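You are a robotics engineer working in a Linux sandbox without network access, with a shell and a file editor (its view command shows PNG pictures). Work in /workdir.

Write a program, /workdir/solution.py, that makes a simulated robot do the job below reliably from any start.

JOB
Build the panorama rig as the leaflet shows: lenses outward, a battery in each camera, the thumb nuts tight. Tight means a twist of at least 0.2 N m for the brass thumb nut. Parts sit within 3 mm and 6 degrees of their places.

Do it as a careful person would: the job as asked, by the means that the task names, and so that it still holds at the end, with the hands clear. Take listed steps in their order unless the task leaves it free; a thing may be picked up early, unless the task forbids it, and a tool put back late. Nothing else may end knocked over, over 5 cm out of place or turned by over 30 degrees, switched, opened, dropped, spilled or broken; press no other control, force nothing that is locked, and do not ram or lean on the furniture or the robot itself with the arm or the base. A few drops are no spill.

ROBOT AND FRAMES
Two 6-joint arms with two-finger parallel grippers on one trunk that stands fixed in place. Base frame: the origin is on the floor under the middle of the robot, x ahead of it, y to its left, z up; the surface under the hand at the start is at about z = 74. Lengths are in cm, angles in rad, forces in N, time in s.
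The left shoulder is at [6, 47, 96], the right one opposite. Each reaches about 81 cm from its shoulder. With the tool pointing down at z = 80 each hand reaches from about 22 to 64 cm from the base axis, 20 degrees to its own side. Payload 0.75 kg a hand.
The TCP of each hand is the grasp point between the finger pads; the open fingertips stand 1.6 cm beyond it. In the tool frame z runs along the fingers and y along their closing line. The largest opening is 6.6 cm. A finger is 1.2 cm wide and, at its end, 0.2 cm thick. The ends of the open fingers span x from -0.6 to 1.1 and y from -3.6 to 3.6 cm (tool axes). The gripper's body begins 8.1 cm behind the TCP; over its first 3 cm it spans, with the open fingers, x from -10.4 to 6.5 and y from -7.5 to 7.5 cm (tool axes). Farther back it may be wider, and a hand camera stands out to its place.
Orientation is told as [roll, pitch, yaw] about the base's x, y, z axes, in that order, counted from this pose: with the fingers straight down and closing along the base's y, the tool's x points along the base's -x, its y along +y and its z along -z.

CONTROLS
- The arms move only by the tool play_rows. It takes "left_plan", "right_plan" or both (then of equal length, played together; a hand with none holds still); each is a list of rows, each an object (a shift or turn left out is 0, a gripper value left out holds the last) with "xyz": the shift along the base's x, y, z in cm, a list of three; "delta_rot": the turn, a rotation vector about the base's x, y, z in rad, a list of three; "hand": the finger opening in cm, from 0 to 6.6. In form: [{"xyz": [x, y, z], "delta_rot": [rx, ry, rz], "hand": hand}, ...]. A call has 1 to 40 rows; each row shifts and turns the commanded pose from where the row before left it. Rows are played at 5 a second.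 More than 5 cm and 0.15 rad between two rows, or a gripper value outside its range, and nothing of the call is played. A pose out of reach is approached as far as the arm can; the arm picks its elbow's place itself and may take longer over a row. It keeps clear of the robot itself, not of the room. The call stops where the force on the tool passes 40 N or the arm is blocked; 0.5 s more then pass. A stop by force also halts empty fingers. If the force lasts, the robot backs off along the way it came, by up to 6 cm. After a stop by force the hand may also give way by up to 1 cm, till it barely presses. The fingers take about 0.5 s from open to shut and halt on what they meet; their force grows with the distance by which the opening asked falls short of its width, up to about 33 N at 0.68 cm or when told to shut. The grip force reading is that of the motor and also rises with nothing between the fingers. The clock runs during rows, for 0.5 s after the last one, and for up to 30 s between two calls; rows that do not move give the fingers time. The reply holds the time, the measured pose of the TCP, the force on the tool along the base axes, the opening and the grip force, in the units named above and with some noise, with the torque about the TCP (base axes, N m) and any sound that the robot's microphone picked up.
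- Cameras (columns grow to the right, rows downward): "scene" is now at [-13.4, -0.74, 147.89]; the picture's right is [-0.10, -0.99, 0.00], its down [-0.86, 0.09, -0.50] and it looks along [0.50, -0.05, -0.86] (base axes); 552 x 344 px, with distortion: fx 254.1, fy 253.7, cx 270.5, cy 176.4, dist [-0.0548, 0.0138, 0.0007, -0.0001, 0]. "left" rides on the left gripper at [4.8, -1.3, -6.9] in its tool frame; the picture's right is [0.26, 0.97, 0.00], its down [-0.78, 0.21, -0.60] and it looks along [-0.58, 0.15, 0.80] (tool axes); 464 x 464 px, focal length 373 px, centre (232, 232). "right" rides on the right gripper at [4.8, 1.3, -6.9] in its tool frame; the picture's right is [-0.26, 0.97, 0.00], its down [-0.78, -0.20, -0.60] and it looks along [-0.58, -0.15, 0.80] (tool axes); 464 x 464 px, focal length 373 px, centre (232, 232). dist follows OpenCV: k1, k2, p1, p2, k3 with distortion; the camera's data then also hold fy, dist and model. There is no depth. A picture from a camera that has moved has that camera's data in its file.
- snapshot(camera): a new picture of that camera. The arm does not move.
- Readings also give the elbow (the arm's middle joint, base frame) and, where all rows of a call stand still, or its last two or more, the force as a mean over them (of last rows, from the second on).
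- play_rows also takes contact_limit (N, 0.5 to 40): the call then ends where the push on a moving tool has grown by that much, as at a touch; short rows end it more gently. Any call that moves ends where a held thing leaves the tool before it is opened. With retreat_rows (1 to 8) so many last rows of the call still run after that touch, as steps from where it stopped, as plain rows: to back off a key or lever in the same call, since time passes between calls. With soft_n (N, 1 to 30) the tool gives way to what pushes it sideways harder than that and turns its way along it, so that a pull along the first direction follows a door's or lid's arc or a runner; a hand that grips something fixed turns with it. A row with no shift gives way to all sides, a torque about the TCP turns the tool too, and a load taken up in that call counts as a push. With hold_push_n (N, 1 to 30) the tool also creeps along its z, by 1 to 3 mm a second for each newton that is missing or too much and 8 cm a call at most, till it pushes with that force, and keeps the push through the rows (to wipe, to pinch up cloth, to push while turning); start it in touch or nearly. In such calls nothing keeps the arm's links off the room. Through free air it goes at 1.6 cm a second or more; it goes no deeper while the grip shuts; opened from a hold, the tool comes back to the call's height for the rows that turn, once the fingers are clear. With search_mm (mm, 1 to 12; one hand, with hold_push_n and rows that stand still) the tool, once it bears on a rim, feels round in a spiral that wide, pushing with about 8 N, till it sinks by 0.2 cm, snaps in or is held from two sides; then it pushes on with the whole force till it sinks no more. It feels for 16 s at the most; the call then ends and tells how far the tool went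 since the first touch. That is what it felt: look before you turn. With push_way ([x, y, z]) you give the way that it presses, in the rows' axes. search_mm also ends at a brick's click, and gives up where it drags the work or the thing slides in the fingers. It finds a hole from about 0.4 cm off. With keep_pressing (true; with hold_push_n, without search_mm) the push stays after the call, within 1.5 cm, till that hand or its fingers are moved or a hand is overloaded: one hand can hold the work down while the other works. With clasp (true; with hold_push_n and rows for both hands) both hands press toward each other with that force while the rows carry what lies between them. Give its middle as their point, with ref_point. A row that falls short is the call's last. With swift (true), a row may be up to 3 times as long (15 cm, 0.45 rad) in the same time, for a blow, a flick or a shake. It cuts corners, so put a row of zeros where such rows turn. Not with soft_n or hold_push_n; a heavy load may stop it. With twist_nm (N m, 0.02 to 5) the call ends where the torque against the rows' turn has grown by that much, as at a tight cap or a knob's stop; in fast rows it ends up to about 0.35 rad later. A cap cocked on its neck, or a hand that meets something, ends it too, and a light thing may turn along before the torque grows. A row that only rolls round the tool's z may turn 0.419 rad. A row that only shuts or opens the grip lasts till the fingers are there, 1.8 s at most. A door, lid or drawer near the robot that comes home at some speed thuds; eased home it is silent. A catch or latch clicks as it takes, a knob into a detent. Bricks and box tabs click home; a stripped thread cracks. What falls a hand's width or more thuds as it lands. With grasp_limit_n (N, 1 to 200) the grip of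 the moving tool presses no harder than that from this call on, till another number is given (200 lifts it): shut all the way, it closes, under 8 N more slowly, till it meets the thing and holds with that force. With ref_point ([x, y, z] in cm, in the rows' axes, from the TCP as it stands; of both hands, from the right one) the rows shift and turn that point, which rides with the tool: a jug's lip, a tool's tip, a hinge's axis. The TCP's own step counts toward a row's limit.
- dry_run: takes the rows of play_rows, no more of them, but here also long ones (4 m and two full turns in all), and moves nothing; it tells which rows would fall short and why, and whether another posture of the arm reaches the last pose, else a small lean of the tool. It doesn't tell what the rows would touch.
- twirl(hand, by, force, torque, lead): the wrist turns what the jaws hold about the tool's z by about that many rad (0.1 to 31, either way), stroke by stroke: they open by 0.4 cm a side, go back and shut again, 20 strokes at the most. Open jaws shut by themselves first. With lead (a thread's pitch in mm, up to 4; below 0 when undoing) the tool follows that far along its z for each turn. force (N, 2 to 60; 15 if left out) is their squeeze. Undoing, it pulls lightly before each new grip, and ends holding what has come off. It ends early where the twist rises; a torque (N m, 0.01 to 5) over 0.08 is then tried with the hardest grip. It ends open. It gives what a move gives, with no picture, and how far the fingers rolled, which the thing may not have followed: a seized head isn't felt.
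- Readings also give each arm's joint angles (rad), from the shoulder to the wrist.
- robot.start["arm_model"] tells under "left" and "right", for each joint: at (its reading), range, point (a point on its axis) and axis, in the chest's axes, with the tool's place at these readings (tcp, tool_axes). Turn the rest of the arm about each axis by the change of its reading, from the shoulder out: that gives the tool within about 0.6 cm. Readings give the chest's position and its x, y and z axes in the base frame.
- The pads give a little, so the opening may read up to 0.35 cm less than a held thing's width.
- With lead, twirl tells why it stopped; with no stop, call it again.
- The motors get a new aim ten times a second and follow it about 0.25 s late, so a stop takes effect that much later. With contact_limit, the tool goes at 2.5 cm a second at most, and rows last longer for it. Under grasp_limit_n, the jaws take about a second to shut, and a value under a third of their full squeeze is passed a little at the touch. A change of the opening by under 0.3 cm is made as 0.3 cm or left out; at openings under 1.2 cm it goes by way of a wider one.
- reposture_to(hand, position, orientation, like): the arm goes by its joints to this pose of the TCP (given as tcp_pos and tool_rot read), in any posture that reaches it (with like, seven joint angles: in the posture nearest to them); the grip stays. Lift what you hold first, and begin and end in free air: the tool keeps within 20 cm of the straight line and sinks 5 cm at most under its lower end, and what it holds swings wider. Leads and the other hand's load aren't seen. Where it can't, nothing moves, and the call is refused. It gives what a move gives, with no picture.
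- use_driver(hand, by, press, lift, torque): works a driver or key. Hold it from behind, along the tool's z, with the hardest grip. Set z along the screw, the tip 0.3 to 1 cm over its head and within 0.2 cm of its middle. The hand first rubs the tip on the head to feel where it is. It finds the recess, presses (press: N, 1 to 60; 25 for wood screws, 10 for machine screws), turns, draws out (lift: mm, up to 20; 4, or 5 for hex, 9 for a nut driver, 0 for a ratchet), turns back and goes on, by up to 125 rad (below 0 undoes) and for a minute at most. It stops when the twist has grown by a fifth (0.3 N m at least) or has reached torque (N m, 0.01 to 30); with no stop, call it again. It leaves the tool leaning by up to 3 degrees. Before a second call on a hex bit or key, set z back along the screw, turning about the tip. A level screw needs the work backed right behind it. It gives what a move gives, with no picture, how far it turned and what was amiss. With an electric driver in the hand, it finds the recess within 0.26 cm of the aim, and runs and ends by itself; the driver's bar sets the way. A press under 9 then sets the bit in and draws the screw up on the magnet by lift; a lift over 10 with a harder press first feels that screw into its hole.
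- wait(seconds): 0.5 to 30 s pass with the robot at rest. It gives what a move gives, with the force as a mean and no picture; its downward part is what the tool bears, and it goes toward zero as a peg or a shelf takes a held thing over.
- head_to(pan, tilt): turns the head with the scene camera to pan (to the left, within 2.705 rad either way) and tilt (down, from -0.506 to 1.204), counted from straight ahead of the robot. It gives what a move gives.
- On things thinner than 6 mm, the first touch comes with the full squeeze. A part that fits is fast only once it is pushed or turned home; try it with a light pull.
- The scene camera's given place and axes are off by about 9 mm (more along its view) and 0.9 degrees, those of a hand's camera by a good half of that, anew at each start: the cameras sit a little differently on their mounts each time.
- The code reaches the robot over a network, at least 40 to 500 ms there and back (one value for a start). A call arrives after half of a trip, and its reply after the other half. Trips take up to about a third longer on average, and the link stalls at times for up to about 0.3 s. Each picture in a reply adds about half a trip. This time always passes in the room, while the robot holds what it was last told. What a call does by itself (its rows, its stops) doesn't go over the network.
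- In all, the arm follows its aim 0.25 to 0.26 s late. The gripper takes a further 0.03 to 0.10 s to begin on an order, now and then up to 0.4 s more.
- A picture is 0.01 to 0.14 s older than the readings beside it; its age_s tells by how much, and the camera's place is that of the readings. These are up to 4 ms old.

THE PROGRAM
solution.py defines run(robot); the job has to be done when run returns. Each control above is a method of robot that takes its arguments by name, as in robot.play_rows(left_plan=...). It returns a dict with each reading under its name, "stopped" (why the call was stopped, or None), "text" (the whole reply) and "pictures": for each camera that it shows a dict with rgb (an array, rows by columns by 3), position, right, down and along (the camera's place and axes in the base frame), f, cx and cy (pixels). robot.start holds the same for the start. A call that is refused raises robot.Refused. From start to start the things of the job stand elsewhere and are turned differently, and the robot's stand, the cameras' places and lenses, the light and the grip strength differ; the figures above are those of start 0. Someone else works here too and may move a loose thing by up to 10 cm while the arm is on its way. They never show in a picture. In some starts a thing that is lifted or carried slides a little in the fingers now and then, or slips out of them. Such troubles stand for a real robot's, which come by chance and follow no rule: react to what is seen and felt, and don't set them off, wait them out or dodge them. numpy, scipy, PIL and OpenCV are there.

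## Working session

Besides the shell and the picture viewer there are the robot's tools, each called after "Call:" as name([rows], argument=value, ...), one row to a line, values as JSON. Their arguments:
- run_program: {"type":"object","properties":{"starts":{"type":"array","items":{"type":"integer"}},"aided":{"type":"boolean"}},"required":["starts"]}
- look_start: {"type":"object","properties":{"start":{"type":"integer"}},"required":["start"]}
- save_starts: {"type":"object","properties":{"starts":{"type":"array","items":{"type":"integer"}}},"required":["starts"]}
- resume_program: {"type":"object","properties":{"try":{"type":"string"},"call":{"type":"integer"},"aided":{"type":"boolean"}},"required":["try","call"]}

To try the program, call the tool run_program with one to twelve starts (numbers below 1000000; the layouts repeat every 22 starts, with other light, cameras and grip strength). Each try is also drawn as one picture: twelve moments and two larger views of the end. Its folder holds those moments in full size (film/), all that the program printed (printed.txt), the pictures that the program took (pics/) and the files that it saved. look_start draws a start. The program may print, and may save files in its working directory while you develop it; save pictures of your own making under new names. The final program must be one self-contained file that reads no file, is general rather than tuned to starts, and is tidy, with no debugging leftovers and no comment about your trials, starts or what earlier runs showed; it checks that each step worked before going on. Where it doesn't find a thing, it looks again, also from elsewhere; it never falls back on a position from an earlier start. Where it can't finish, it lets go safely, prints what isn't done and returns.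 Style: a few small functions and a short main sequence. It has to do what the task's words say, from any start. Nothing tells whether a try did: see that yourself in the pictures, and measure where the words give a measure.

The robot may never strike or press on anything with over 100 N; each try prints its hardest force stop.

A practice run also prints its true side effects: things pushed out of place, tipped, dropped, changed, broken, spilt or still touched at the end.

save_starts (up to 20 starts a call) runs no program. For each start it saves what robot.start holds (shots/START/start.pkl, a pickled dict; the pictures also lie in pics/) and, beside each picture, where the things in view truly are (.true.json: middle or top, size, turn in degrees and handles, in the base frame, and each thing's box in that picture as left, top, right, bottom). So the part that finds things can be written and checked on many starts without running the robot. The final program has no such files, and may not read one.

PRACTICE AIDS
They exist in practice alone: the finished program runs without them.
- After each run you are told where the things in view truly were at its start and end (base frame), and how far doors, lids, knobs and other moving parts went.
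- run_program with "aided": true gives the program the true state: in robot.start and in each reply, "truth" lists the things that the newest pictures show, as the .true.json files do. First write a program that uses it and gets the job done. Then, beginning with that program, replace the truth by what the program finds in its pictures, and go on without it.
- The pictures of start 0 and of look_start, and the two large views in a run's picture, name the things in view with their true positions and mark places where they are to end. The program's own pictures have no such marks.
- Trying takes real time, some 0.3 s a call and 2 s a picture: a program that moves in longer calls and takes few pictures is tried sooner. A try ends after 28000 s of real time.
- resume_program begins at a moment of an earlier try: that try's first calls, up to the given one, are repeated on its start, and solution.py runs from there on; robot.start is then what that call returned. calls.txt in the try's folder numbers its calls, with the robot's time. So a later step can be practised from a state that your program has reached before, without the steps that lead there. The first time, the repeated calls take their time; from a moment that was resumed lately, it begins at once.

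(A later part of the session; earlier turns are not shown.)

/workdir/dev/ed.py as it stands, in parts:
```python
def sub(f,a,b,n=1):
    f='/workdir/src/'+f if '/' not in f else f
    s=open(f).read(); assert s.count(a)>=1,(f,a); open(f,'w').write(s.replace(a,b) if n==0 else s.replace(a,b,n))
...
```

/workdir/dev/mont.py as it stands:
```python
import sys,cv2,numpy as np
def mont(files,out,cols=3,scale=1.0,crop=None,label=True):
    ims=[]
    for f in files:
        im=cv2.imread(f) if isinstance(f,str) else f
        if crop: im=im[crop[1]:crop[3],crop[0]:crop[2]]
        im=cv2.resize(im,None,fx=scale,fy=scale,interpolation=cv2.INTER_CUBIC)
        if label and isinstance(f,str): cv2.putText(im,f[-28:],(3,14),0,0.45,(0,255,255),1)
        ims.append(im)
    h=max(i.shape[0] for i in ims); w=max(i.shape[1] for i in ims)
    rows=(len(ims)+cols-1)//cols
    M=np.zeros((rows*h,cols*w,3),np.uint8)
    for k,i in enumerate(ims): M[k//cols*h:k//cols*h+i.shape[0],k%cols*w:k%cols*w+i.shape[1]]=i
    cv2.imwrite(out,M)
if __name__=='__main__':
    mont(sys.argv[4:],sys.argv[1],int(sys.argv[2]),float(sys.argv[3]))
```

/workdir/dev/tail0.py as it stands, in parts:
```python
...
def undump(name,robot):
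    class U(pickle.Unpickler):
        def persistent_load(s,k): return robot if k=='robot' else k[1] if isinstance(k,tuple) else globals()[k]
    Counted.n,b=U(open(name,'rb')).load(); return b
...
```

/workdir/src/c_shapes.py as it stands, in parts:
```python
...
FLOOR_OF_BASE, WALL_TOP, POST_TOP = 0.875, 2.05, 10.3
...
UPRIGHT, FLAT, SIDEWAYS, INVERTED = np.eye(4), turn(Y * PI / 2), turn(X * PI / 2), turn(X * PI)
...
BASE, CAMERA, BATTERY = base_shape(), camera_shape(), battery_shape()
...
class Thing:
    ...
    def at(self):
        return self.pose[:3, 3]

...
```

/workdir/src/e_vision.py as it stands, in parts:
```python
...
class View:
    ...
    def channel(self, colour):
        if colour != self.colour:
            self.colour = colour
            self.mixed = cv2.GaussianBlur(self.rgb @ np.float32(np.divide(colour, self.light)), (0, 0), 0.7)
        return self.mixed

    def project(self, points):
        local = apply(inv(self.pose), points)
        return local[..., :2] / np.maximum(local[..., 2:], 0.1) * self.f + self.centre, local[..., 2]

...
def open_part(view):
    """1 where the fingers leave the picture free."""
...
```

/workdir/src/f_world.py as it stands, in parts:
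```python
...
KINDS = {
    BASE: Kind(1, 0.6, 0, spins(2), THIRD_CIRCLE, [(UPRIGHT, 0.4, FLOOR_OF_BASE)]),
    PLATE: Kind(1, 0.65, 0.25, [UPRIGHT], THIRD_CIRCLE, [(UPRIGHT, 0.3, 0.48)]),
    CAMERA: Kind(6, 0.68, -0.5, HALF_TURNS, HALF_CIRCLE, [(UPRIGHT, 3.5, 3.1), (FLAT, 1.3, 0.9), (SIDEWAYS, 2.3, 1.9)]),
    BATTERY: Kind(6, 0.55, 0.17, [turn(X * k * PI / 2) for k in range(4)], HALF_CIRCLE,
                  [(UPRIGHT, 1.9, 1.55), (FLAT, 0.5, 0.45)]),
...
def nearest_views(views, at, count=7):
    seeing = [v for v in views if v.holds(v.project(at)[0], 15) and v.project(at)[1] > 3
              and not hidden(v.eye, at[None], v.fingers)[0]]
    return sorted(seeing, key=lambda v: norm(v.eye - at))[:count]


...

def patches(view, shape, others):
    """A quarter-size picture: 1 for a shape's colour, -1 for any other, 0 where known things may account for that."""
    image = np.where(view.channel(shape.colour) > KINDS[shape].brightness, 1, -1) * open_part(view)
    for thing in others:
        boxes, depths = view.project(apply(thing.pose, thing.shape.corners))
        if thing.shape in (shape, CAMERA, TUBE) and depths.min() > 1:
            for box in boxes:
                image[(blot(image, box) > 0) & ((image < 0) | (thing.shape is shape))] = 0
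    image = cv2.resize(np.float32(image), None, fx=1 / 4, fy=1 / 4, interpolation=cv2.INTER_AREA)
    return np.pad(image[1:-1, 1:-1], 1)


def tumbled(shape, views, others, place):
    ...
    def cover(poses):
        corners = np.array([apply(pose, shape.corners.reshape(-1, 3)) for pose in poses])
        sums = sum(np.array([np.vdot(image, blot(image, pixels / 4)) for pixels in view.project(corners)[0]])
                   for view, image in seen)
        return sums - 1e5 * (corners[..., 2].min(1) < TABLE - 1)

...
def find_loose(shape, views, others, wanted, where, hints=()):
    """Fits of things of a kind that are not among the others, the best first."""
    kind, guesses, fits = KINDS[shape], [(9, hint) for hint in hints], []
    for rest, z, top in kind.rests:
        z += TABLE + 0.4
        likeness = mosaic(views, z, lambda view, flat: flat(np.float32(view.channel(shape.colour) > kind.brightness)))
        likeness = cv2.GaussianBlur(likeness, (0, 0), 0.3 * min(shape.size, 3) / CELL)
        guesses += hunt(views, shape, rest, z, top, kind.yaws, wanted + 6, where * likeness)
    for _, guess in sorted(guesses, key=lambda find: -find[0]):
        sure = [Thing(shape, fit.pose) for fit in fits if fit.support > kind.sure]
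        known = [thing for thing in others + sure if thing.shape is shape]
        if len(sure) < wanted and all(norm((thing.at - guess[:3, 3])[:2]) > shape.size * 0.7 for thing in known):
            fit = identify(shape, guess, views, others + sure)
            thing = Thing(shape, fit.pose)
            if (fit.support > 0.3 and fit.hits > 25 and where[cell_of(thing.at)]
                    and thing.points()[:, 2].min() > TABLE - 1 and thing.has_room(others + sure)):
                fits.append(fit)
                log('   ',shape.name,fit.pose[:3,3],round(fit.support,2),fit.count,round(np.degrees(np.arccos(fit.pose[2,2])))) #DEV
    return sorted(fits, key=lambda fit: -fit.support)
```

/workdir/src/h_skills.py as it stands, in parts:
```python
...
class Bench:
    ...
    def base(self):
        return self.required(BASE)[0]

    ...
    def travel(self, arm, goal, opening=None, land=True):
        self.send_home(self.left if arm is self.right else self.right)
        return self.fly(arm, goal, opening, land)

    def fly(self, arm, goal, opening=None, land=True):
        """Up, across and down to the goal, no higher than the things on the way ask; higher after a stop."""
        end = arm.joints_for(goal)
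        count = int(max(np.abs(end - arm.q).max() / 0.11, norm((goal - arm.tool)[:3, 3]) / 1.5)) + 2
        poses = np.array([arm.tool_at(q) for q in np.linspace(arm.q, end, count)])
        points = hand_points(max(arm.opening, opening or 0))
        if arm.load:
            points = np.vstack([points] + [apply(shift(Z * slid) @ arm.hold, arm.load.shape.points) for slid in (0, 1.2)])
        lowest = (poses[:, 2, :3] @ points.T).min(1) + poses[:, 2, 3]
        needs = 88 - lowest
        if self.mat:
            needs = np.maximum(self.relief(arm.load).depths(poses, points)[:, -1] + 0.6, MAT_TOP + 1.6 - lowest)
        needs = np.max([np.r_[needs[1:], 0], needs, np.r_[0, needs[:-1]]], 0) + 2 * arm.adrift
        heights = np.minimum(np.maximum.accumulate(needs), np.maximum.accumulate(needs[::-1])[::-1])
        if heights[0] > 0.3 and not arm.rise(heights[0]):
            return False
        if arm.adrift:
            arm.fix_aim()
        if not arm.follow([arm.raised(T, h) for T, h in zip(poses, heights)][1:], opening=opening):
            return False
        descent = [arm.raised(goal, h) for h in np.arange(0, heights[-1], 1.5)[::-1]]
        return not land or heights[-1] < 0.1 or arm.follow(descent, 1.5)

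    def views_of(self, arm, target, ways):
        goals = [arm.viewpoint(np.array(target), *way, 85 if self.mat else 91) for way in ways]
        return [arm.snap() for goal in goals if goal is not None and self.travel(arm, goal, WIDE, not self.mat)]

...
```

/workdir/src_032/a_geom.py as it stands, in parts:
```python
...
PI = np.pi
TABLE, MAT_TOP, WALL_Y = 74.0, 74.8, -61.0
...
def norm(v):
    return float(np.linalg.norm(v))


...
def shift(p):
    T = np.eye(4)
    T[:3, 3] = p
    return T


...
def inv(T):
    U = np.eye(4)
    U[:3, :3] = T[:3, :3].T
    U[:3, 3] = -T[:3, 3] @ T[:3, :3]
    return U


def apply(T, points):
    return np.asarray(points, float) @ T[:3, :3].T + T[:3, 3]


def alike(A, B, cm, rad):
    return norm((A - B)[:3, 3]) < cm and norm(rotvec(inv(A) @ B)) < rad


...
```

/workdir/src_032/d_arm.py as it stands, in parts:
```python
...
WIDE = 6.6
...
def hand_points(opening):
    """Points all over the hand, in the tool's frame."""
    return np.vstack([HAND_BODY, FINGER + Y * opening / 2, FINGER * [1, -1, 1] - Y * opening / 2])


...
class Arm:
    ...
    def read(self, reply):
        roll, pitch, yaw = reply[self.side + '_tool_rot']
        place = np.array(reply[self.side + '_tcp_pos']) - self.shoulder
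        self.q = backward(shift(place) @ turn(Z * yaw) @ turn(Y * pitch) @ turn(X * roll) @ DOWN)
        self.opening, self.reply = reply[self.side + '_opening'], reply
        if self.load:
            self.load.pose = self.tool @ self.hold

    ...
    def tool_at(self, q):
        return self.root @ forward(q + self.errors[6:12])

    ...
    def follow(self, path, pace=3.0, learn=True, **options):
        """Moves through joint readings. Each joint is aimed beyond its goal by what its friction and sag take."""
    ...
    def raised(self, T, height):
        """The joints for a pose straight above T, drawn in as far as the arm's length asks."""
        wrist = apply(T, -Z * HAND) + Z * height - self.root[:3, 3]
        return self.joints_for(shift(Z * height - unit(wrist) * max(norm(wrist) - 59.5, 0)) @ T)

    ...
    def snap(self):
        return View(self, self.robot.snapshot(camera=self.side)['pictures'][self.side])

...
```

```bash
cd /workdir; cat src/i_job.py; cat dev/build.py dev/tail0.py dev/tail_drop.py dev/ed.py
```

```text
# ---------------------------------------------------------------- the job

RIG_VIEWS = [(24, -2.4, 0.4, 0), (22, -1.3, 0, 0.25), (22, 0, 0, 0), (22, 1.3, 0, -0.25), (24, 2.4, 0.4, 0)]
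PLATE_VIEWS = [(24, -1.5, 0, 0), (24, 0, 0, 0)]
NUT_GRIP, NUT_OPENING = DOWN @ shift([-0.15, 0, -1.15]), 4.0
LEAD, BEARING, TIGHT = 0.1 / (2 * PI), 0.15, 0.23  # the thread's cm per rad; twists in N m


def choose_site(bench):
    """Where on the mat the right hand reaches all of the base from straight above, with the least in the way."""
    room, reach = bench.relief(bench.base, *bench.clutter()).room(), away(bench.right.shoulder)
    cost = np.maximum(reach - 47, 0) ** 2 / 2 - 0.3 * np.minimum(room, 13) + np.maximum(24 - away(HANDOVER), 0)
    cost += 99 * (room < 10.6) + 99 * ~inside(bench.mat.pose, 8 - MAT_HALF, MAT_HALF - 8)
    for thing in bench.clutter():
        cost += np.interp(Relief(bench.mat, [thing]).room(), (10.5, 10.6, 14), (2, 1, 0))
    place = PLACES[cheapest(cost)]
    return level(*place, MAT_TOP, np.arctan2(*(bench.right.shoulder[:2] - place)[::-1]) - PI / 6)


def in_the_way(bench, thing):
    """Whether a thing lies on the site, or where the built rig would keep the hands from it."""
    rig, fixtures = Thing(RIG, bench.site), bench.others(bench.base, *bench.clutter())
    before, after = (pick_costs(bench.arms, GRIPS[thing.shape], thing, Relief(bench.mat, fixtures + more)).min()
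                     for more in ([], [rig]))
    return thing.gap_to(rig) < 1.2 or after > before + 1.5


def prepare_site(bench):
    """Clears the site and brings the base there."""
    bench.site = choose_site(bench)
    log('site',bench.site[:3,3],norm((bench.site[:3,3]-bench.right.shoulder)[:2])) #DEV
    for _ in range(20):
        near = [thing for thing in bench.clutter() if norm(thing.at - bench.site[:3, 3]) < 25 and not thing.times_parked]
        if any(bench.park(thing) for thing in near if in_the_way(bench, thing)):
            continue
        if norm(bench.base.at - bench.site[:3, 3]) < 2:
            return
        leg = bench.fetch([bench.base], [bench.site @ spin for spin in spins(3)])
        if leg:
            bench.put(leg.arm, leg.pose)
    raise Stuck('the base could not be brought within reach')


def install(bench, shape):
    """Fills every seat for a kind of part. What has fallen on the rig is taken off first."""
    joint = JOINTS[shape]
    for _ in range(15 + 6 * KINDS[shape].count):
        mark_state(bench) #DEV
        seats = [(host, seat @ twin) for host, seat in bench.free_seats(shape) for twin in joint.twins]
        if not seats:
            return
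        strays = [thing for thing in bench.clutter() + bench.all(TUBE) if thing.gap_to(Thing(RIG, bench.base.pose)) < -1]
        if any(bench.park(thing) for thing in strays if thing.shape is not shape and thing.times_parked < 4):
            continue
        things = [thing for thing in strays if thing.shape is shape][:1] or bench.required(shape)
        leg = bench.fetch(things, [shift(Z * joint.short) @ host.pose @ seat for host, seat in seats], bench.right)
        if leg:
            insert(bench, leg, *seats[leg.goal])
    raise Stuck(f'a {shape.name} would not go into its place')


def insert(bench, leg, host, seat):
    """Puts the held thing into a seat. If it won't go in, or shifts too much in the fingers, it is set down again."""
    thing, arm, joint = leg.thing, leg.arm, JOINTS[leg.thing.shape]
    for attempt in range(4):
        if not bench.carry(arm, shift(Z * (joint.depth + HOVER)) @ host.pose @ seat):
            return
        hold, view = arm.hold, bench.regard(arm)
        if view is None or not alike(hold, arm.hold, *((0.7, 0.15) if attempt else (2.5, 0.3))):
            break
        bench.refit(host, view, FIXED, 0, least=0.4)
        if (not alike(inv(leg.grip.pose), arm.hold, 0.5, 0.08)
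                and np.isinf(bench.release_costs(arm, [shift(Z * joint.short) @ host.pose @ seat])[0])):
            break
        if enter(arm, host.pose @ seat, joint, feel=attempt > 0):
            bench.let_go(arm)
            thing.pose, thing.host = host.pose @ seat, host
            if not bench.seated(thing, [arm.snap()]):
                log('NOT SEATED') #DEV
                bench.lose(thing)
            return
        if not bench.holding(arm):
            return
    log('GAVE UP',thing.shape.name) #DEV
    bench.put(arm)
    inspect(bench)


def enter(arm, home, joint, feel):
    """Lowers the load into its seat, feeling for the mouth if asked to. Returns whether it went in."""
    lowest = apply(rot_only(home), arm.load.shape.points)[:, 2].min()
    tip = apply(arm.hold @ inv(home), home[:3, 3] + Z * lowest)
    ready, way = shift(Z * (joint.depth + 0.4)) @ home @ inv(arm.hold), joint.depth - joint.short

    def sunk():
        return apply(ready, tip)[2] - 0.4 - apply(arm.tool, tip)[2]

    def note(tag): log('   ',tag,'mm',(apply(arm.tool,tip)-apply(ready,tip)+Z*.4)*10,'rot',np.degrees(rotvec(arm.tool@inv(ready))),'F',arm.reply['right_ft_force'],(arm.reply['stopped'] or '')[25:110]) #DEV
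    if not arm.line(ready, 1.0) or sunk() < -1.4:
        log('BLOCKED',sunk()) #DEV
        return False
    log('    arrived %.2f'%sunk()) #DEV
    arm.settle(ready, tip, 0.12, 5)
    note('ready') #DEV
    arm.line(shift(-Z * 1.4) @ ready, 0.4, start=ready, learn=False)
    note('peck') #DEV
    if sunk() < 0.55 and feel:
        if arm.play([], rest=3, hold_push_n=6, search_mm=4, push_way=[0, 0, -1]):
            arm.fix_aim()
        note('search') #DEV
    reached = 1.0
    for depth in sorted({min(2.0, way), way}):
        if sunk() < reached - 0.45:
            return False
        if sunk() < depth + 0.1:
            arm.sink(depth + 0.2 - sunk())
            note('down') #DEV
        reached = depth
    return sunk() > min(way - 0.45, 0.6 * way)


def inspect(bench):
    """Looks at the rig from round about. Till the plate covers it, just what is seen in its seat counts as fitted."""
    middle = bench.base.at + Z * 6
    views = bench.views_of(bench.right, middle, RIG_VIEWS)
    bench.follow_rig(views)
    for shape in [] if bench.all(PLATE, True) else [CAMERA, BATTERY, TUBE]:
        for thing in bench.all(shape, True):
            if not bench.seated(thing, views):
                log('UNSEATED',shape.name,thing.at) #DEV
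                bench.forget(thing)
    bench.adopt(views)
    bench.search(views, [middle])


def straddle(bench, nut, spin):
    """Brings the open fingers down round a nut, with the wrist at that spin. Returns whether they got there."""
    arm = bench.right
    if arm.adrift:
        arm.fix_aim()
    arm.sink(0, spin - arm.q[5])
    if not bench.refit(nut, arm.snap(), (0.3, 0.3, 0.2, 0.02, 0.02, 0.01), 50, least=0.4):
        return False
    goal = shift(nut.at) @ turn(Z * yaw_of(arm.tool @ DOWN)) @ NUT_GRIP
    if not arm.line(goal, 1.0):
        return False
    arm.settle(goal, Z, 0.12, 5)
    return arm.relax()


def stroke(bench, nut, spin, steps, squeeze=200, until=np.inf):
    """Grips a nut, turns it by some steps or till the wrist's twist passes `until`, and lets go.

    Returns the twists after each step, if the nut was gripped.
    """
    arm, twists = bench.right, []
    if not straddle(bench, nut, spin):
        return twists
    arm.jaws(0, grasp_limit_n=squeeze)
    gripped = 2.25 < arm.opening < 2.8 and apply(arm.tool, Z)[2] > nut.at[2] - 0.6
    log('    grip',(apply(arm.tool,Z)-nut.at)*10,arm.opening,arm.reply['right_grip_force'],'Fz',arm.reply['right_ft_force'][2],'h %.2f'%(nut.at[2]-bench.base.at[2])) #DEV
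    for step in steps * bool(gripped):
        if not arm.sink(LEAD * step, step, rest=0):
            break
        twists.append(arm.twist())
        if twists[-1] > until:
            break
    log('    twists',np.array(twists),(apply(arm.tool,Z)-nut.at)*10,'Fz',arm.reply['right_ft_force'][2],peek(bench,nut)) #DEV
    arm.relax()
    arm.jaws(NUT_OPENING)
    arm.line(shift(Z * 2) @ arm.tool)
    return twists


def tighten(bench, nut):
    """Runs a nut down, in whole strokes while it is surely free and then in steps till it bears, and wrenches it tight."""
    arm = bench.right
    above = arm.joints_for(shift(nut.at + Z * 2.5) @ NUT_GRIP)
    if not bench.travel(arm, arm.tool_at(np.r_[above[:5], -2.7]), NUT_OPENING):
        return False
    idle = np.mean([arm.twist() for _ in range(4) if arm.sink(0, 0.28, rest=0)] or 0)
    log('    idle',idle) #DEV
    while nut.strokes < 5 and nut.at[2] > bench.base.at[2] + 9.95:
        if not stroke(bench, nut, -2.75, [5.5], squeeze=8):
            return False
        nut.strokes += 1
    for _ in range(5):
        twists = stroke(bench, nut, -2.75, [0.28] * 19, until=idle + BEARING)
        if not twists:
            return False
        if twists[-1] > idle + BEARING and wrench(bench, nut, idle):
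            return True
    return False


def wrench(bench, nut, idle):
    """Turns a nut that bears with the hardest grip, till the pads slip. Returns whether it took a tight nut's twist."""
    peaks = []
    for spin in (-0.4, -0.2, -0.55, -0.3):
        peaks.append(max(stroke(bench, nut, spin, [0.1] * 8), default=0) - idle)
        log('    peaks',np.array(peaks)) #DEV
        if peaks[-1] < BEARING / 2 or (len(peaks) > 1 and max(peaks) > TIGHT):
            break
    return max(peaks) > TIGHT


def tighten_nuts(bench):
    for _ in range(8):
        nut = next((nut for nut in bench.all(NUT, True) if not nut.tight), None)
        if nut is None:
            return
        bench.follow_rig(bench.views_of(bench.right, bench.all(PLATE, True)[0].at, PLATE_VIEWS))
        mark_state(bench) #DEV
        nut.tight = tighten(bench, nut)
        bench.let_go(bench.right, NUT_OPENING)
        if not nut.tight:
            views = bench.views_of(bench.right, nut.at, CLOSE_VIEWS)
            bench.follow_rig(views)
            if not bench.seated(nut, views):
                bench.lose(nut)
                install(bench, NUT)
    raise Stuck('a nut would not come tight')


def undone(bench):
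    """What is left to do, in words."""
    counts = [(KINDS[shape].count - len(bench.all(shape, True)), f'{shape.name}(s) to fit') for shape in JOINTS]
    counts.append((KINDS[NUT].count - sum(nut.tight for nut in bench.all(NUT, True)), 'nut(s) to tighten'))
    return ', '.join(f'{count} {what}' for count, what in counts if count)


def build(bench):
    """Fits the parts in the leaflet's order; the rig is looked over after each kind."""
    if not bench.all(CAMERA, True):
        prepare_site(bench)
    for _ in range(12):
        shape = next((shape for shape in JOINTS if bench.free_seats(shape)), None)
        if shape is None:
            return
        install(bench, shape)
        if shape is not NUT:
            inspect(bench)
    raise Stuck('the parts would not stay in their places')


def start_over(bench):
    """After a setback: takes the hands clear and finds all loose things anew."""
    bench.withdraw()
    for thing in bench.clutter():
        bench.forget(thing)
    if bench.all(CAMERA, True):
        inspect(bench)
    else:
        bench.search()


def run(robot):
    robot=Counted(robot) #DEV
    bench = Bench(robot)
    for _ in range(3):
        try:
            start_over(bench) if bench.mat else bench.survey()
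            mark_state(bench) #DEV
            build(bench)
            tighten_nuts(bench)
            break
        except (Stuck, robot.Refused) as trouble:
            log('SETBACK',trouble) #DEV
            print(f'Setback: {trouble}')
    bench.withdraw()
    print(f'Not done: {undone(bench)}' if undone(bench) else 'The rig is built and its nuts are tight.')
    log('END',undone(bench)) #DEV
import sys,glob
def source(): return ''.join(open(f).read() for f in sorted(glob.glob('/workdir/src/*.py')))
if __name__=='__main__':
    s=source()+''.join(open(f).read() for f in sys.argv[1:])
    compile(s,'solution.py','exec'); open('/workdir/solution.py','w').write(s); print(len(s.splitlines()),'lines')


import pickle,time,io
np.set_printoptions(precision=2,suppress=True,linewidth=200)
_out=open('log.txt','w')
def log(*a): print('[%d]'%Counted.n,*a,file=_out,flush=True)
_recf=open('replies.pkl','wb')
def _rec(x): pickle.dump(x,_recf); _recf.flush()
class Counted:
    n=0
    def __init__(s,r): s.r=r; s.start=r.start; s.Refused=r.Refused
    def __getattr__(s,k):
        f=getattr(s.r,k)
        def g(**kw):
            Counted.n+=1
            try: r=f(**kw)
            except s.Refused as e: log('REFUSED',k,e); _rec((k,kw,'Refused')); raise
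            _rec((k,kw,{a:({c:{x:y for x,y in p.items() if x!='rgb'} for c,p in b.items()} if a=='pictures' else b) for a,b in r.items()})); return r
        return g
def dump(bench,name):
    class P(pickle.Pickler):
        def persistent_id(s,o):
            if isinstance(o,Shape): return o.name.upper()
            if isinstance(o,Counted): return 'robot'
            if isinstance(o,type) and o in(Bench,Arm,Thing,View,Grip,Leg): return o.__name__
            if isinstance(o,dict) and 'text' in o and 'pictures' in o: return ('d',{k:v for k,v in o.items() if k!='pictures'})
    for v in getattr(bench,'views',[]): v.colour=v.mixed=None
    P(open(name,'wb'),2).dump((Counted.n,bench))
def undump(name,robot):
    class U(pickle.Unpickler):
        def persistent_load(s,k): return robot if k=='robot' else k[1] if isinstance(k,tuple) else globals()[k]
    Counted.n,b=U(open(name,'rb')).load(); return b
import os
def show(view,items,others):
    os.makedirs('ov',exist_ok=True); im=cv2.resize(view.rgb[...,::-1],None,fx=2,fy=2,interpolation=cv2.INTER_CUBIC)
    for shape,pose in items:
        _,_,u,_,_=showing(view,shape,pose,screens(view,pose[:3,3],shape.size,others))
        for p in u: cv2.circle(im,tuple((((p+.5)*2-.5)*8).round().astype(int)),10,(0,0,255),-1,cv2.LINE_AA,3)
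    k=len([f for f in os.listdir('ov') if f.startswith('%04d'%Counted.n)]); cv2.imwrite('ov/%04d_%d%s.jpg'%(Counted.n,k,items[0][0].name),im,[1,80])
def mark_state(b): dump(b,'s%d.pkl'%Counted.n); log('=== STATE',Counted.n,b.right.reply['time'])
def peek(b,thing,word='nut'):
    if 'truth' not in b.right.robot.start: return ''
    T=b.right.robot.snapshot(camera='right').get('truth',[])
    n=[t for t in T if word in t['name'] and norm(np.subtract(t['centre'],thing.at)[:2])<3]
    return [(t['centre'],t['yaw']) for t in n],[t['yaw'] for t in T if t['name'] in('rig base','blue top plate')]

# drop test: lets the load fall over the rig now and then, to practise the recovery
_S=int(os.getcwd().split('start')[-1]); _rng=np.random.default_rng(_S)
_plan={0:{'camera':[1,3,6]},1:{'camera':[2,5,7]},2:{'camera':[4,6,8]},3:{'camera':[3,6],'nut':[1]},
       4:{'battery':[1,4]},5:{'battery':[2,6]},6:{'battery':[3],'nut':[2]},7:{'tube':[1]},8:{'tube':[2],'camera':[5]},
       9:{'plate':[1]},10:{'plate':[1],'camera':[6]},11:{'nut':[1,3],'camera':[2]}}[_S%12]
_count={}
_insert=insert
def insert(bench,leg,host,seat):
    name=leg.thing.shape.name; _count[name]=_count.get(name,0)+1
    if _count[name] not in _plan.get(name,[]): return _insert(bench,leg,host,seat)
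    off=np.r_[_rng.uniform(-2,2,2),_rng.uniform(0,2.5)]
    if bench.carry(leg.arm,shift(off+Z*(JOINTS[leg.thing.shape].depth+HOVER))@host.pose@seat):
        log('DROPTEST',name,off)
        leg.arm.jaws(leg.arm.opening+0.6); leg.arm.rise(4); leg.arm.jaws(0); bench.holding(leg.arm)
def sub(f,a,b,n=1):
    f='/workdir/src/'+f if '/' not in f else f
    s=open(f).read(); assert s.count(a)>=1,(f,a); open(f,'w').write(s.replace(a,b) if n==0 else s.replace(a,b,n))
def between(f,a,b,new):
    f='/workdir/src/'+f if '/' not in f else f
    s=open(f).read(); i=s.index(a); j=s.index(b,i+1) if b else len(s); open(f,'w').write(s[:i]+new+s[j:])
```

```bash
cd /workdir; cat dev/u.py; echo -----; cat dev/t2.py; echo -----; cat dev/t8.py; echo ----; cat dev/t4.py; echo ----; cat dev/p1.py; echo; ls dev runs | head -150
```

```text
# offline helpers on dumped states
import sys; sys.path.insert(0,'/workdir/dev')
import build,pickle,time,json,os,glob
os.chdir('/tmp'); exec(build.source()); exec(open('/workdir/dev/tail0.py').read()); os.chdir('/workdir'); log=print
from mont import mont
cv2.setNumThreads(1)
def sv(s):
    f=sorted(glob.glob(f'/workdir/runs/*_start{s}/survey.pkl'))[-1]; return undump(f,None)
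def draw(v,things,sc=1):
    im=cv2.resize(v.rgb[...,::-1],None,fx=sc,fy=sc)
    for t in things:
        _,_,u,_,_=showing(v,t.shape,t.pose,screens(v,t.at,t.shape.size,[o for o in things if o is not t and o.shape is not MAT]))
        for p in u: cv2.circle(im,tuple((((p+.5)*sc-.5)*8).round().astype(int)),6,(0,0,255),-1,cv2.LINE_AA,3)
    return im
def tic(m,t=[time.process_time()]): print('  [%s %.1fs]'%(m,time.process_time()-t[0])); t[0]=time.process_time()
def truth(s): return json.load(open(f'/workdir/shots/{s}/pics/000_scene.true.json'))['things']
def onplane(v,px,z):
    r=v.pose[:3,:3]@np.r_[np.array(px)-v.centre,v.f]; return v.eye+r*(z-v.eye[2])/r[2]
def pic_at(run,call):
    calls=[int(l.split()[0]) for l in open(f'/workdir/runs/{run}/calls.txt') if 'snapshot' in l]
    fs=sorted((f for f in glob.glob(f'/workdir/runs/{run}/pics/*.png') if not os.path.basename(f).startswith('000')),key=lambda f:int(os.path.basename(f).split('_')[0]))
    assert len(fs)==len(calls),(len(fs),len(calls))
    f=fs[calls.index(call)]; d=json.load(open(f[:-3]+'json')); d['rgb']=cv2.imread(f)[...,::-1].copy(); d['side']='left' if 'left' in f else 'right'; return d
GIVEN={}
def view_at(b,run,call,opening):
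    d=pic_at(run,call); a=getattr(b,d['side'])
    C=np.eye(4); C[:3]=np.c_[d['right'],d['down'],d['along'],d['position']]; U,_,V=np.linalg.svd(C[:3,:3]); C[:3,:3]=U@V
    j=json.load(open(f'/workdir/runs/{run}/pics/000_{a.side}.json')) if os.path.exists(f'/workdir/runs/{run}/pics/000_{a.side}.json') else None
    s=int(run.split('start')[1]); st=pickle.load(open(f'/workdir/shots/{s}/start.pkl','rb')); j=st['pictures'][a.side]
    C0=np.eye(4); C0[:3]=np.c_[j['right'],j['down'],j['along'],j['position']]; U,_,V=np.linalg.svd(C0[:3,:3]); C0[:3,:3]=U@V
    r,p,y=st[a.side+'_tool_rot']; T0=shift(st[a.side+'_tcp_pos'])@turn(Z*y)@turn(Y*p)@turn(X*r)@DOWN
    a.q=backward(shift(-a.shoulder)@C@inv(inv(T0)@C0)); a.opening=opening
    return View(a,d)
def legof(b,shape):
    j=JOINTS[shape]; seats=[(h,s@t) for h,s in b.free_seats(shape) for t in j.twins]; goals=[shift(Z*j.short)@h.pose@s for h,s in seats]
    things=b.all(shape); relief=b.relief(*things[:len(things)==1])
    starts=[(t,pick_costs(b.arms,GRIPS[shape],t,b.relief(t))) for t in things]
    stops=resting(shape,b.spots(shape,3),STABLE[shape],b.relief())
    return route(b.arms,GRIPS[shape],starts,stops,goals,relief,b.right),goals,relief,starts,stops
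def replies(run):
    out=[]; f=open(f'/workdir/runs/{run}/replies.pkl','rb')
    while True:
        try: out.append(pickle.load(f))
        except EOFError: return out
class Replay:
    """Plays a recorded try's replies back from call n+1 on."""
    class Refused(Exception): pass
    def __init__(s,run,n=0): s.run,s.n,s.R=run,n,replies(run); s.start={}
    def __getattr__(s,k):
        def g(**kw):
            name,args,r=s.R[s.n]; s.n+=1; Counted.n=s.n
            assert name==k,('diverged',s.n,name,k)
            if r=='Refused': raise s.Refused()
            if k=='snapshot': r={'pictures':{kw['camera']:dict(r['pictures'][kw['camera']],rgb=pic_at(s.run,s.n)['rgb'])}}
            return r
        return g
-----
# collects (bench, views, lost) at the first search after a loss
exec(open('/workdir/dev/u.py').read())
def collect(run,state,a,b_,lost):
    b=undump(f'runs/{run}/s{state}.pkl',None); R=replies(run); b.views=[]
    for k in range(a,b_):
        if R[k][0]=='snapshot':
            side=R[k][1]['camera']; arm=getattr(b,side); j=k
            while R[j][0]=='snapshot': j-=1
            arm.read(R[j][2]); b.views.append(View(arm,dict(R[k][2]['pictures'][side],rgb=pic_at(run,k+1)['rgb'])))
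    b.lost=Thing(lost[0],shift(lost[1])); b.things=[t for t in b.things if not(t.shape is lost[0] and not t.host and norm(t.at[:2]-lost[2])<4)]
    return b
if __name__=='__main__':
  for run,st,a,c,lost in (('033_start4',495,419,429,(BATTERY,[54.17,-34.98,81],(0,0))),('033_start6',455,444,455,(BATTERY,[47.17,-34.67,81],(51.2,-29.9)))):
    b=collect(run,st,a,c,lost); dump(b,f'dev/lost_{run[9:]}.pkl'); print(run,b.base.at)
    for p in tumbled(BATTERY,b.views,b.things,b.lost.at):
        f=identify(BATTERY,p,b.views,b.things); g=Fit(BATTERY,p,b.views,b.things,(12,8,5,3,2)); print(p[:3,3],p[2,:3],'|',g.pose[:3,3],g.pose[2,:3],round(g.support,2),'->',f.pose[:3,3],f.pose[2,:3],round(f.support,2),f.count,Thing(BATTERY,f.pose).has_room(b.things))
-----
exec(open('/workdir/dev/u.py').read())
for run,st in (('033_start8',722),('033_start8',754)):
    b=undump(f'runs/{run}/s{st}.pkl',None); t=b.all(TUBE)[0]; print(t.pose)
    leg,goals,relief,starts,stops=legof(b,TUBE); pc=starts[0][1]; G=GRIPS[TUBE]
    sc=np.array([grip_costs(a,G,stops,relief) for a in b.arms]); gc=grip_costs(b.right,G,goals,relief,12,RELEASE)
    print(len(G),len(stops),'pick',np.isfinite(pc).sum(1),'stop',np.isfinite(sc).any(1).sum(1),'goal',np.isfinite(gc).any(0).sum(),'both',(np.isfinite(pc)&np.isfinite(sc).any(1)).sum(1))
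    print('pick angles',sorted({(round(float(np.degrees(np.arccos(-g.pose[2,2])))),round(g.cost,2)) for g,c in zip(G,pc[1]) if np.isfinite(c)}))
    print('stop angles',sorted({(round(float(np.degrees(np.arccos(-g.pose[2,2])))),round(g.cost,2)) for g,c in zip(G,sc[1].min(0)) if np.isfinite(c)}))
    print([(x.shape.name,x.at.round(1)) for x in b.clutter()])
    R=np.array([g.pose for g in G]); T=t.pose@R; ok=np.isfinite(pc[1]); print('leans',np.unique(np.degrees(np.arccos(-T[ok,2,2])).round()))
----
exec(open('/workdir/dev/u.py').read())
show=lambda *a:None
for s in (27,38,35,40):
    b=undump(f'dev/lost_{s}.pkl',None); tic(s)
    b.follow_rig(b.views); tic('rig'); b.adopt(b.views); tic('adopt')
    print(b.find(b.views,[np.r_[b.lost.at[:2],81]],b.lost),{k.name:b.missing(k) for k in KINDS if b.missing(k)}); tic('find')
----
from u import *
import u
def mock(s,verbose=False,b=None):
    b=b or undump(f'dev/w{s}.pkl',None); legs=[]
    for t in b.things+[b.mat]: t.host=None
    u.log=print if verbose else (lambda *a:0); u.mark_state=lambda b:0
    def pick(thing,arm,grip):
        arm.load=thing; T=thing.pose@grip.pose; legs.append('%s%s%.0f%s'%(thing.shape.name[:3],arm.side[0].upper(),np.degrees(np.arccos(min(1,-T[2,2]))),'*%.1f'%grip.cost if grip.cost>=1 else '')); return True
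    def put(arm,pose): arm.load.pose=levelled(arm.load.shape,pose); arm.load=None; legs[-1]+='>'
    def ins(bench,leg,host,seat): leg.thing.pose=host.pose@seat; leg.thing.host=host; leg.arm.load=None; legs[-1]=legs[-1].replace('R0','').replace('R1 ','')
    b.pick,b.put,u.insert,b.search=pick,put,ins,lambda:0
    t0=time.process_time()
    try: prepare_site(b)
    except Stuck as e: print(s,'STUCK',e)
    for sh in JOINTS:
        try: install(b,sh)
        except Stuck as e:
            print(s,'STUCK',e,[(t.at.round(1).tolist(),round(np.degrees(np.arccos(t.pose[2,2])))) for t in b.all(sh)])
            for t,(h,seat) in zip(b.all(sh),b.free_seats(sh)): t.pose=h.pose@seat; t.host=h
    print(s,'%.0fs'%(time.process_time()-t0),len(legs),'base',b.base.at[:2].round(),'%.0f'%norm((b.base.at-b.right.shoulder)[:2]),' '.join(l for l in legs if len(l)>3 and l[3:] not in('R1','R2','L0>','L1>')),flush=True)
    return b
if __name__=='__main__':
    for s in sys.argv[1:]: mock(s)

dev:
Gbase.pkl
b1.py
b2.py
b3.py
base0.py
build.py
c1.py
cal0.py
cal_009_0.pkl
cal_009_13.pkl
cal_009_2.pkl
cal_009_4.pkl
calib.pkl
d1.py
d10.py
d11.py
d2.py
d3.py
d4.py
d5.py
d6.py
d7.py
d8.py
d9.py
ed.py
f1.py
f2.py
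fake.py
g1.py
geo.py
geo2.py
geo3.py
h1.py
h2.py
h3.py
hA.pkl
hB.pkl
hC.pkl
k1.py
k2.py
lay.py
lost_27.pkl
lost_35.pkl
lost_38.pkl
lost_4.pkl
lost_40.pkl
lost_6.pkl
m1.py
mont.py
p1.py
p2.py
p3.py
p4.py
q.py
q2.py
r1.py
r2.py
t0.py
t1.py
t2.py
t3.py
t4.py
t5.py
t6.py
t7.py
t8.py
tail0.py
tail_drop.py
u.py
vis0.py
w0.pkl
w1.pkl
w10.pkl
w11.pkl
w12.pkl
w13.pkl
w14.pkl
w15.pkl
w16.pkl
w17.pkl
w18.pkl
w19.pkl
w2.pkl
w3.pkl
w4.pkl
w5.pkl
w6.pkl
w7.pkl
w8.pkl
w9.pkl
x1.py
x10.py
x11.py
x12.py
x13.py
x2.py
x3.py
x4.py
x5.py
x6.py
x7.py
x8.py
x9.py
z.py

runs:
002_start1
003_start0
004_start0
005_start0
006_start0
006_start15
006_start18
007_start0
007_start15
007_start4
008_start0
008_start13
009_start0
009_start13
009_start2
009_start4
010_start0
011_start0
012_start0
013_start0
013_start13
013_start6
014_start0
015_start1
015_start2
015_start3
015_start4
015_start5
015_start7
015_start8
015_start9
016_start1
017_start1
018_start1
019_start1
020_start1
021_start10
021_start11
021_start12
021_start14
021_start15
021_start16
021_start17
```

```bash
cd /workdir; cp -r src src_033; cat > /tmp/e1.py <<'EOF'
exec(open('/workdir/dev/ed.py').read())
sub('h_skills.py','''    def fly(self, arm, goal, opening=None, land=True):''','''    def off_wall(self, pose, points):
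        """The pose, shifted as far as it takes to keep the points that it carries clear of the wall on the right."""
        frame = self.mat.pose if self.mat else UPRIGHT
        return shift(frame[:3, 1] * max(WALL_Y + 2.3 - apply(inv(frame) @ pose, points)[:, 1].min(), 0)) @ pose

    def fly(self, arm, goal, opening=None, land=True):''')
sub('h_skills.py','''        poses = np.array([arm.tool_at(q) for q in np.linspace(arm.q, end, count)])
        points = hand_points''','''        points = hand_points''')
sub('h_skills.py','''        lowest = (poses[:, 2, :3] @ points.T)''','''        poses = np.array([self.off_wall(arm.tool_at(q), points) for q in np.linspace(arm.q, end, count)])
        lowest = (poses[:, 2, :3] @ points.T)''')
sub('h_skills.py','''        descent = [arm.raised(goal, h) for h in np.arange(0, heights[-1], 1.5)[::-1]]
        return not land or heights[-1] < 0.1 or arm.follow(descent, 1.5)
''','''        if not land or alike(shift(Z * heights[-1]) @ poses[-1], arm.tool_at(end), 0.1, PI):
            return True
        return arm.follow([arm.raised(goal, h) for h in np.arange(0, heights[-1] + 0.01, 1.5)[::-1]], 1.5)
''')
sub('h_skills.py','''        return [arm.snap() for goal in goals if goal is not None and self.travel(arm, goal, WIDE, not self.mat)]''',
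'''        goals = [self.off_wall(goal, hand_points(WIDE)) for goal in goals if goal is not None]
        return [arm.snap() for goal in goals if self.travel(arm, goal, WIDE, not self.mat)]''')
EOF
python3 /tmp/e1.py; cat dev/t7.py; python3 dev/t2.py
```

```text
exec(open('/workdir/dev/u.py').read())
for run,calls in (('033_start11',(913,919,922,910,917)),('033_start3',(889,891))):
    b=undump(sorted(glob.glob(f'runs/{run}/s*.pkl'))[0],None); R=replies(run); print(run,b.mat.at,np.degrees(yaw_of(b.mat.pose)))
    for c in calls:
        b.right.read(R[c-1][2]); P=apply(inv(b.mat.pose)@b.right.tool,hand_points(6.6)); k=P[:,1].argmin(); print(c,P[k],hand_points(6.6)[k],R[c-1][2]['right_ft_force'])
for run in sorted(glob.glob('runs/03[23]_*')):
    run=run[5:]; b=undump(sorted(glob.glob(f'runs/{run}/s*.pkl'))[0],None); R=replies(run); ys=[]
    for k,(n,kw,r) in enumerate(R):
        if n=='play_rows':
            b.right.read(r); ys.append((apply(inv(b.mat.pose)@b.right.tool,hand_points(6.6))[:,1].min(),k+1))
    print(run,b.mat.at[:2].round(1),'survey %.1f'%min(y for y,k in ys if k<85),'all %.1f @%d'%min(ys))
033_start4 [ 50.08 -29.37  74.87]
[ 49.23 -29.16  74.97] [0.22 0.05 0.97] | [ 48.97 -29.38  75.25] [ 0.07 -0.06  1.  ] 0.81 -> [ 48.87 -29.4   75.32] [ 0.01  0.01 -1.  ] 0.79 113 False
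[ 49.07 -29.16  74.98] [-0.14 -0.14  0.98] | [ 48.97 -29.39  75.25] [-0.07  0.06  1.  ] 0.81 -> [ 48.87 -29.4   75.33] [-0.   -0.01 -1.  ] 0.79 112 False
[ 49.12 -29.03  75.01] [0.26 0.04 0.97] | [ 48.98 -29.38  75.25] [ 0.08 -0.06  1.  ] 0.8 -> [ 48.87 -29.4   75.32] [ 0.01  0.01 -1.  ] 0.8 111 False
[ 49.12 -29.01  75.12] [-0.21  0.18 -0.96] | [ 49.16 -29.32  75.32] [-0.21 -0.05 -0.98] 0.81 -> [ 48.87 -29.4   75.33] [-0.01 -0.01 -1.  ] 0.78 112 False
033_start6 [ 50.82 -29.2   74.87]
[ 51.48 -30.54  75.02] [ 0.22 -0.04 -0.98] | [ 51.3  -30.2   75.32] [-0.08  0.02 -1.  ] 0.74 -> [ 51.33 -30.3   75.33] [-0.01 -0.01  1.  ] 0.79 119 False
[ 51.48 -30.76  74.92] [-0.26 -0.02  0.96] | [ 51.32 -30.18  75.29] [0.09 0.   1.  ] 0.76 -> [ 51.33 -30.3   75.33] [0.01 0.01 1.  ] 0.8 118 False
[ 51.27 -30.8   75.04] [-0.25  0.15  0.96] | [ 51.32 -30.24  75.3 ] [0.05 0.01 1.  ] 0.76 -> [ 51.33 -30.3   75.33] [0.01 0.01 1.  ] 0.8 118 False
[ 51.28 -30.74  75.18] [ 0.26  0.1  -0.96] | [ 51.3  -30.13  75.31] [-0.13  0.01 -0.99] 0.76 -> [ 51.24 -29.9   75.38] [-0.3   0.01 -0.95] 0.7 153 True
```

```bash
cd /workdir; cat > dev/t9.py <<'EOF'
exec(open('/workdir/dev/u.py').read())
ims=[]
for s in (4,6):
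    b=undump(f'dev/lost_{s}.pkl',None)
    for v in nearest_views(b.views,np.r_[b.base.at[:2],76.5],4):
        c=v.project(np.r_[b.base.at[:2],76.5])[0].astype(int); im=np.pad(v.rgb,((80,80),(80,80),(0,0)))[c[1]:c[1]+160,c[0]:c[0]+160]
        ims.append(cv2.resize(im[...,::-1],None,fx=2,fy=2))
cv2.imwrite('view/a.png',np.vstack([np.hstack(ims[:4]),np.hstack(ims[4:])]))
EOF
python3 dev/t9.py
```

```text
(no output)
```

View /workdir/view/a.png

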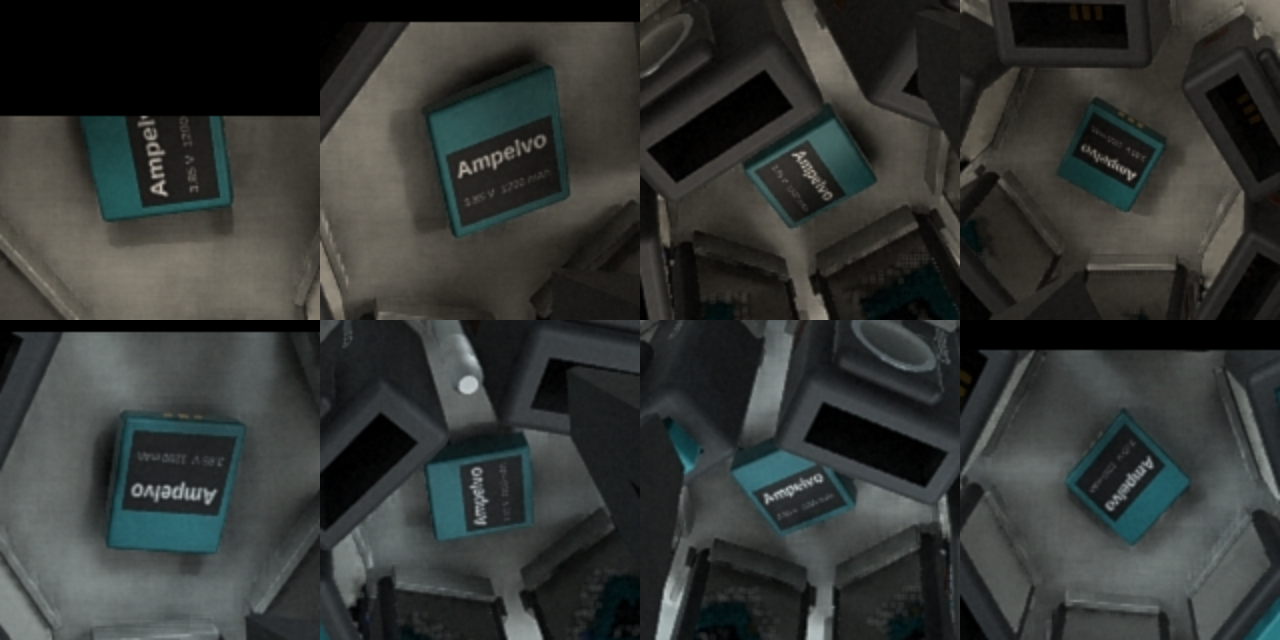

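```bash
cd /workdir; cat > /tmp/e2.py <<'EOF'
exec(open('/workdir/dev/ed.py').read())
sub('f_world.py','''    """A quarter-size picture: 1 for a shape's colour, -1 for any other, 0 where known things may account for that."""
    image = np.where(view.channel(shape.colour) > KINDS[shape].brightness, 1, -1) * open_part(view)
''','''    """A quarter-size picture: 1 for a shape's colour, -1 for others, 0 for black and what known things account for."""
    black, coloured = (view.channel(kind.colour) > KINDS[kind].brightness for kind in (CAMERA, shape))
    image = np.where(coloured, 1, black - 1) * open_part(view)
''')
sub('f_world.py','''def patches(view''','''def floor_at(point, things):
    """The lowest height on which something can rest there."""
    on_base = any(thing.shape is BASE and norm((thing.at - point)[:2]) < 7 for thing in things)
    return MAT_TOP + FLOOR_OF_BASE if on_base else TABLE


def patches(view''')
sub('f_world.py','''corners[..., 2].min(1) < TABLE - 1)''','''corners[..., 2].min(1) < floor_at(spot, others) - 1)''')
sub('f_world.py','''thing.points()[:, 2].min() > TABLE - 1 and''','''thing.points()[:, 2].min() > floor_at(thing.at, others) - 1 and''')
EOF
python3 /tmp/e2.py; python3 dev/t2.py; python3 dev/t4.py; python3 dev/t8.py
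```

```text
033_start4 [ 50.08 -29.37  74.87]
[ 49.72 -28.93  76.21] [ 0.89 -0.17 -0.43] | [ 49.89 -28.96  76.35] [ 1.   -0.   -0.06] 0.8 -> [ 49.89 -28.97  76.36] [ 1.   -0.   -0.06] 0.8 291 True
[ 49.73 -29.05  76.1 ] [ 0.86 -0.03  0.51] | [ 49.84 -28.96  76.53] [ 0.95 -0.04  0.32] 0.51 -> [ 49.89 -28.97  76.36] [ 1.   -0.   -0.06] 0.8 291 True
[ 49.77 -28.9   76.02] [0.95 0.02 0.31] | [ 49.89 -28.95  76.35] [ 1.   -0.01  0.06] 0.58 -> [ 49.89 -28.97  76.36] [ 1.   -0.   -0.06] 0.8 291 True
[ 49.71 -28.94  76.08] [-0.9   0.07  0.42] | [ 49.89 -28.95  76.34] [-1.    0.01  0.04] 0.59 -> [ 49.89 -28.96  76.36] [-1.    0.   -0.06] 0.8 291 True
033_start6 [ 50.82 -29.2   74.87]
[ 51.02 -29.31  75.93] [ 0.99  0.12 -0.09] | [ 51.14 -29.23  76.39] [ 0.99  0.03 -0.1 ] 0.53 -> [ 51.11 -29.24  76.42] [ 1.    0.01 -0.04] 0.76 354 True
[ 51.06 -29.25  75.99] [-0.99 -0.03 -0.14] | [ 51.13 -29.24  76.4 ] [-0.99 -0.03 -0.1 ] 0.54 -> [ 51.11 -29.24  76.42] [-1.   -0.01 -0.04] 0.76 356 True
[ 51.05 -29.25  76.13] [-0.95  0.27  0.14] | [ 50.95 -29.27  76.59] [-1.    0.03  0.06] 0.55 -> [ 51.11 -29.24  76.42] [-1.   -0.01 -0.04] 0.76 356 True
[ 50.94 -29.35  76.07] [-0.93  0.35 -0.14] | [ 50.94 -29.25  76.84] [-0.96  0.29  0.04] 0.5 -> [ 51.11 -29.24  76.42] [-1.   -0.01 -0.04] 0.76 356 True
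  [27 0.0s]
rig base 0.72 1323 [ 0.01  0.01 -0.01] [ 0.02  0.   -0.04]
  [rig 1.0s]
  seated camera 0.11 369 [ 0.11 -0.08 -0.26] [-1.03 -0.47  0.04]
  seated camera 0.05 133 [ 0.07 -0.03  0.09] [-0.31 -0.18  0.25]
  seated camera 0.17 365 [ 0.04  0.01 -0.3 ] [-1.13  0.66 -1.4 ]
  seated camera 0.24 489 [ 0.1  -0.02 -0.15] [-1.68 -0.47 -0.15]
  [adopt 0.1s]
    camera [ 47.04 -32.42  80.25] 0.81 546 0
[] {}
  [find 1.3s]
  [38 0.0s]
rig base 0.76 1386 [ 0.01  0.02 -0.  ] [ 0.01 -0.05  0.02]
  [rig 1.7s]
  seated camera 0.21 465 [ 0.07 -0.01 -0.08] [ 1.42 -0.16  0.81]
  seated camera 0.20 362 [0.   0.01 0.19] [ 0.94  0.92 -1.49]
  seated camera 0.23 249 [-0.06  0.04 -0.01] [-0.06 -1.15  1.73]
  seated camera 0.07 123 [ 0.03 -0.04  0.11] [-0.54 -0.09 -0.13]
  seated camera 0.15 181 [ 0.07 -0.06  0.27] [-0.73  0.51 -0.6 ]
  [adopt 0.1s]
    camera [ 48.03 -37.09  78.33] 0.87 304 78
[] {}
  [find 1.3s]
  [35 0.0s]
rig base 0.64 946 [ 0.02 -0.03  0.  ] [-0.2 -0.1  0.1]
  [rig 1.5s]
  seated camera 0.14 204 [-0.12 -0.02 -0.22] [ 0.45 -1.25 -1.85]
  seated camera 0.77 501 [ 0.03 -0.    0.02] [-0.18  0.42 -0.4 ]
ADOPTED camera [ 49.03 -25.84  79.13]
  seated battery 0.00 93 [0.   0.   0.01] [-0.01  0.01  0.01]
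  seated battery 0.00 30 [-0.   -0.    0.01] [0. 0. 0.]
  seated battery 0.00 109 [ 0. -0.  0.] [0.01 0.01 0.01]
  seated battery 0.00 68 [-0.   -0.    0.02] [ 0. -0. -0.]
  seated battery 0.00 126 [-0.    0.01  0.07] [-0.02 -0.01  0.  ]
  [adopt 0.1s]
[] {'battery': 1}
  [find 1.2s]
  [40 0.0s]
rig base 0.66 1130 [-0.21 -0.46 -0.05] [-0.02 -0.07 -2.49]
  [rig 1.5s]
  seated camera 0.20 66 [-0.06 -0.11 -0.07] [ 0.41 -0.75 -0.39]
  seated camera 0.10 332 [ 0.01 -0.09 -0.45] [-1.71 -0.51 -0.5 ]
  seated camera 0.20 453 [ 0.01 -0.04 -0.25] [ 0.19  1.24 -1.28]
  seated camera 0.19 358 [ 0.08 -0.05 -0.41] [ 0.9   2.14 -1.29]
  [adopt 0.0s]
    camera [ 53.98 -27.63  79.47] 0.71 523 13
[] {}
  [find 1.3s]
[[ -0.    -0.82  -0.58  55.94]
 [  0.01  -0.58   0.82 -50.05]
 [ -1.    -0.     0.01  74.77]
 [  0.     0.     0.     1.  ]]
route tube [inf]
1152 60 pick [0 6] stop [432 432] goal 224 both [0 0]
pick angles [(90, 0.2), (90, 0.32), (105, 0.2), (105, 0.32)]
stop angles [(0, 0.0), (0, 0.2), (0, 0.32), (15, 0.0), (15, 0.2), (15, 0.32), (30, 0.0), (30, 0.2), (30, 0.32), (45, 0.0), (45, 0.2), (45, 0.32), (60, 0.0), (60, 0.2), (60, 0.32)]
[('plate', array([ 58.4, -15.8,  74.8])), ('nut', array([ 35.8, -11.1,  75.7])), ('nut', array([ 47.1, -15.4,  75.7])), ('nut', array([ 39.4, -45.6,  74.9]))]
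leans [ 0. 15.]
[[ -0.    -0.82  -0.58  55.94]
 [  0.01  -0.58   0.82 -50.05]
 [ -1.    -0.     0.01  74.77]
 [  0.     0.     0.     1.  ]]
route tube [inf]
1152 60 pick [0 6] stop [432 432] goal 224 both [0 0]
pick angles [(90, 0.2), (90, 0.32), (105, 0.2), (105, 0.32)]
stop angles [(0, 0.0), (0, 0.2), (0, 0.32), (15, 0.0), (15, 0.2), (15, 0.32), (30, 0.0), (30, 0.2), (30, 0.32), (45, 0.0), (45, 0.2), (45, 0.32), (60, 0.0), (60, 0.2), (60, 0.32)]
[('plate', array([ 58.4, -15.8,  74.8])), ('nut', array([ 35.8, -11.1,  75.7])), ('nut', array([ 47.1, -15.4,  75.7])), ('nut', array([ 42.5, -50.8,  74.9]))]
leans [ 0. 15.]
```

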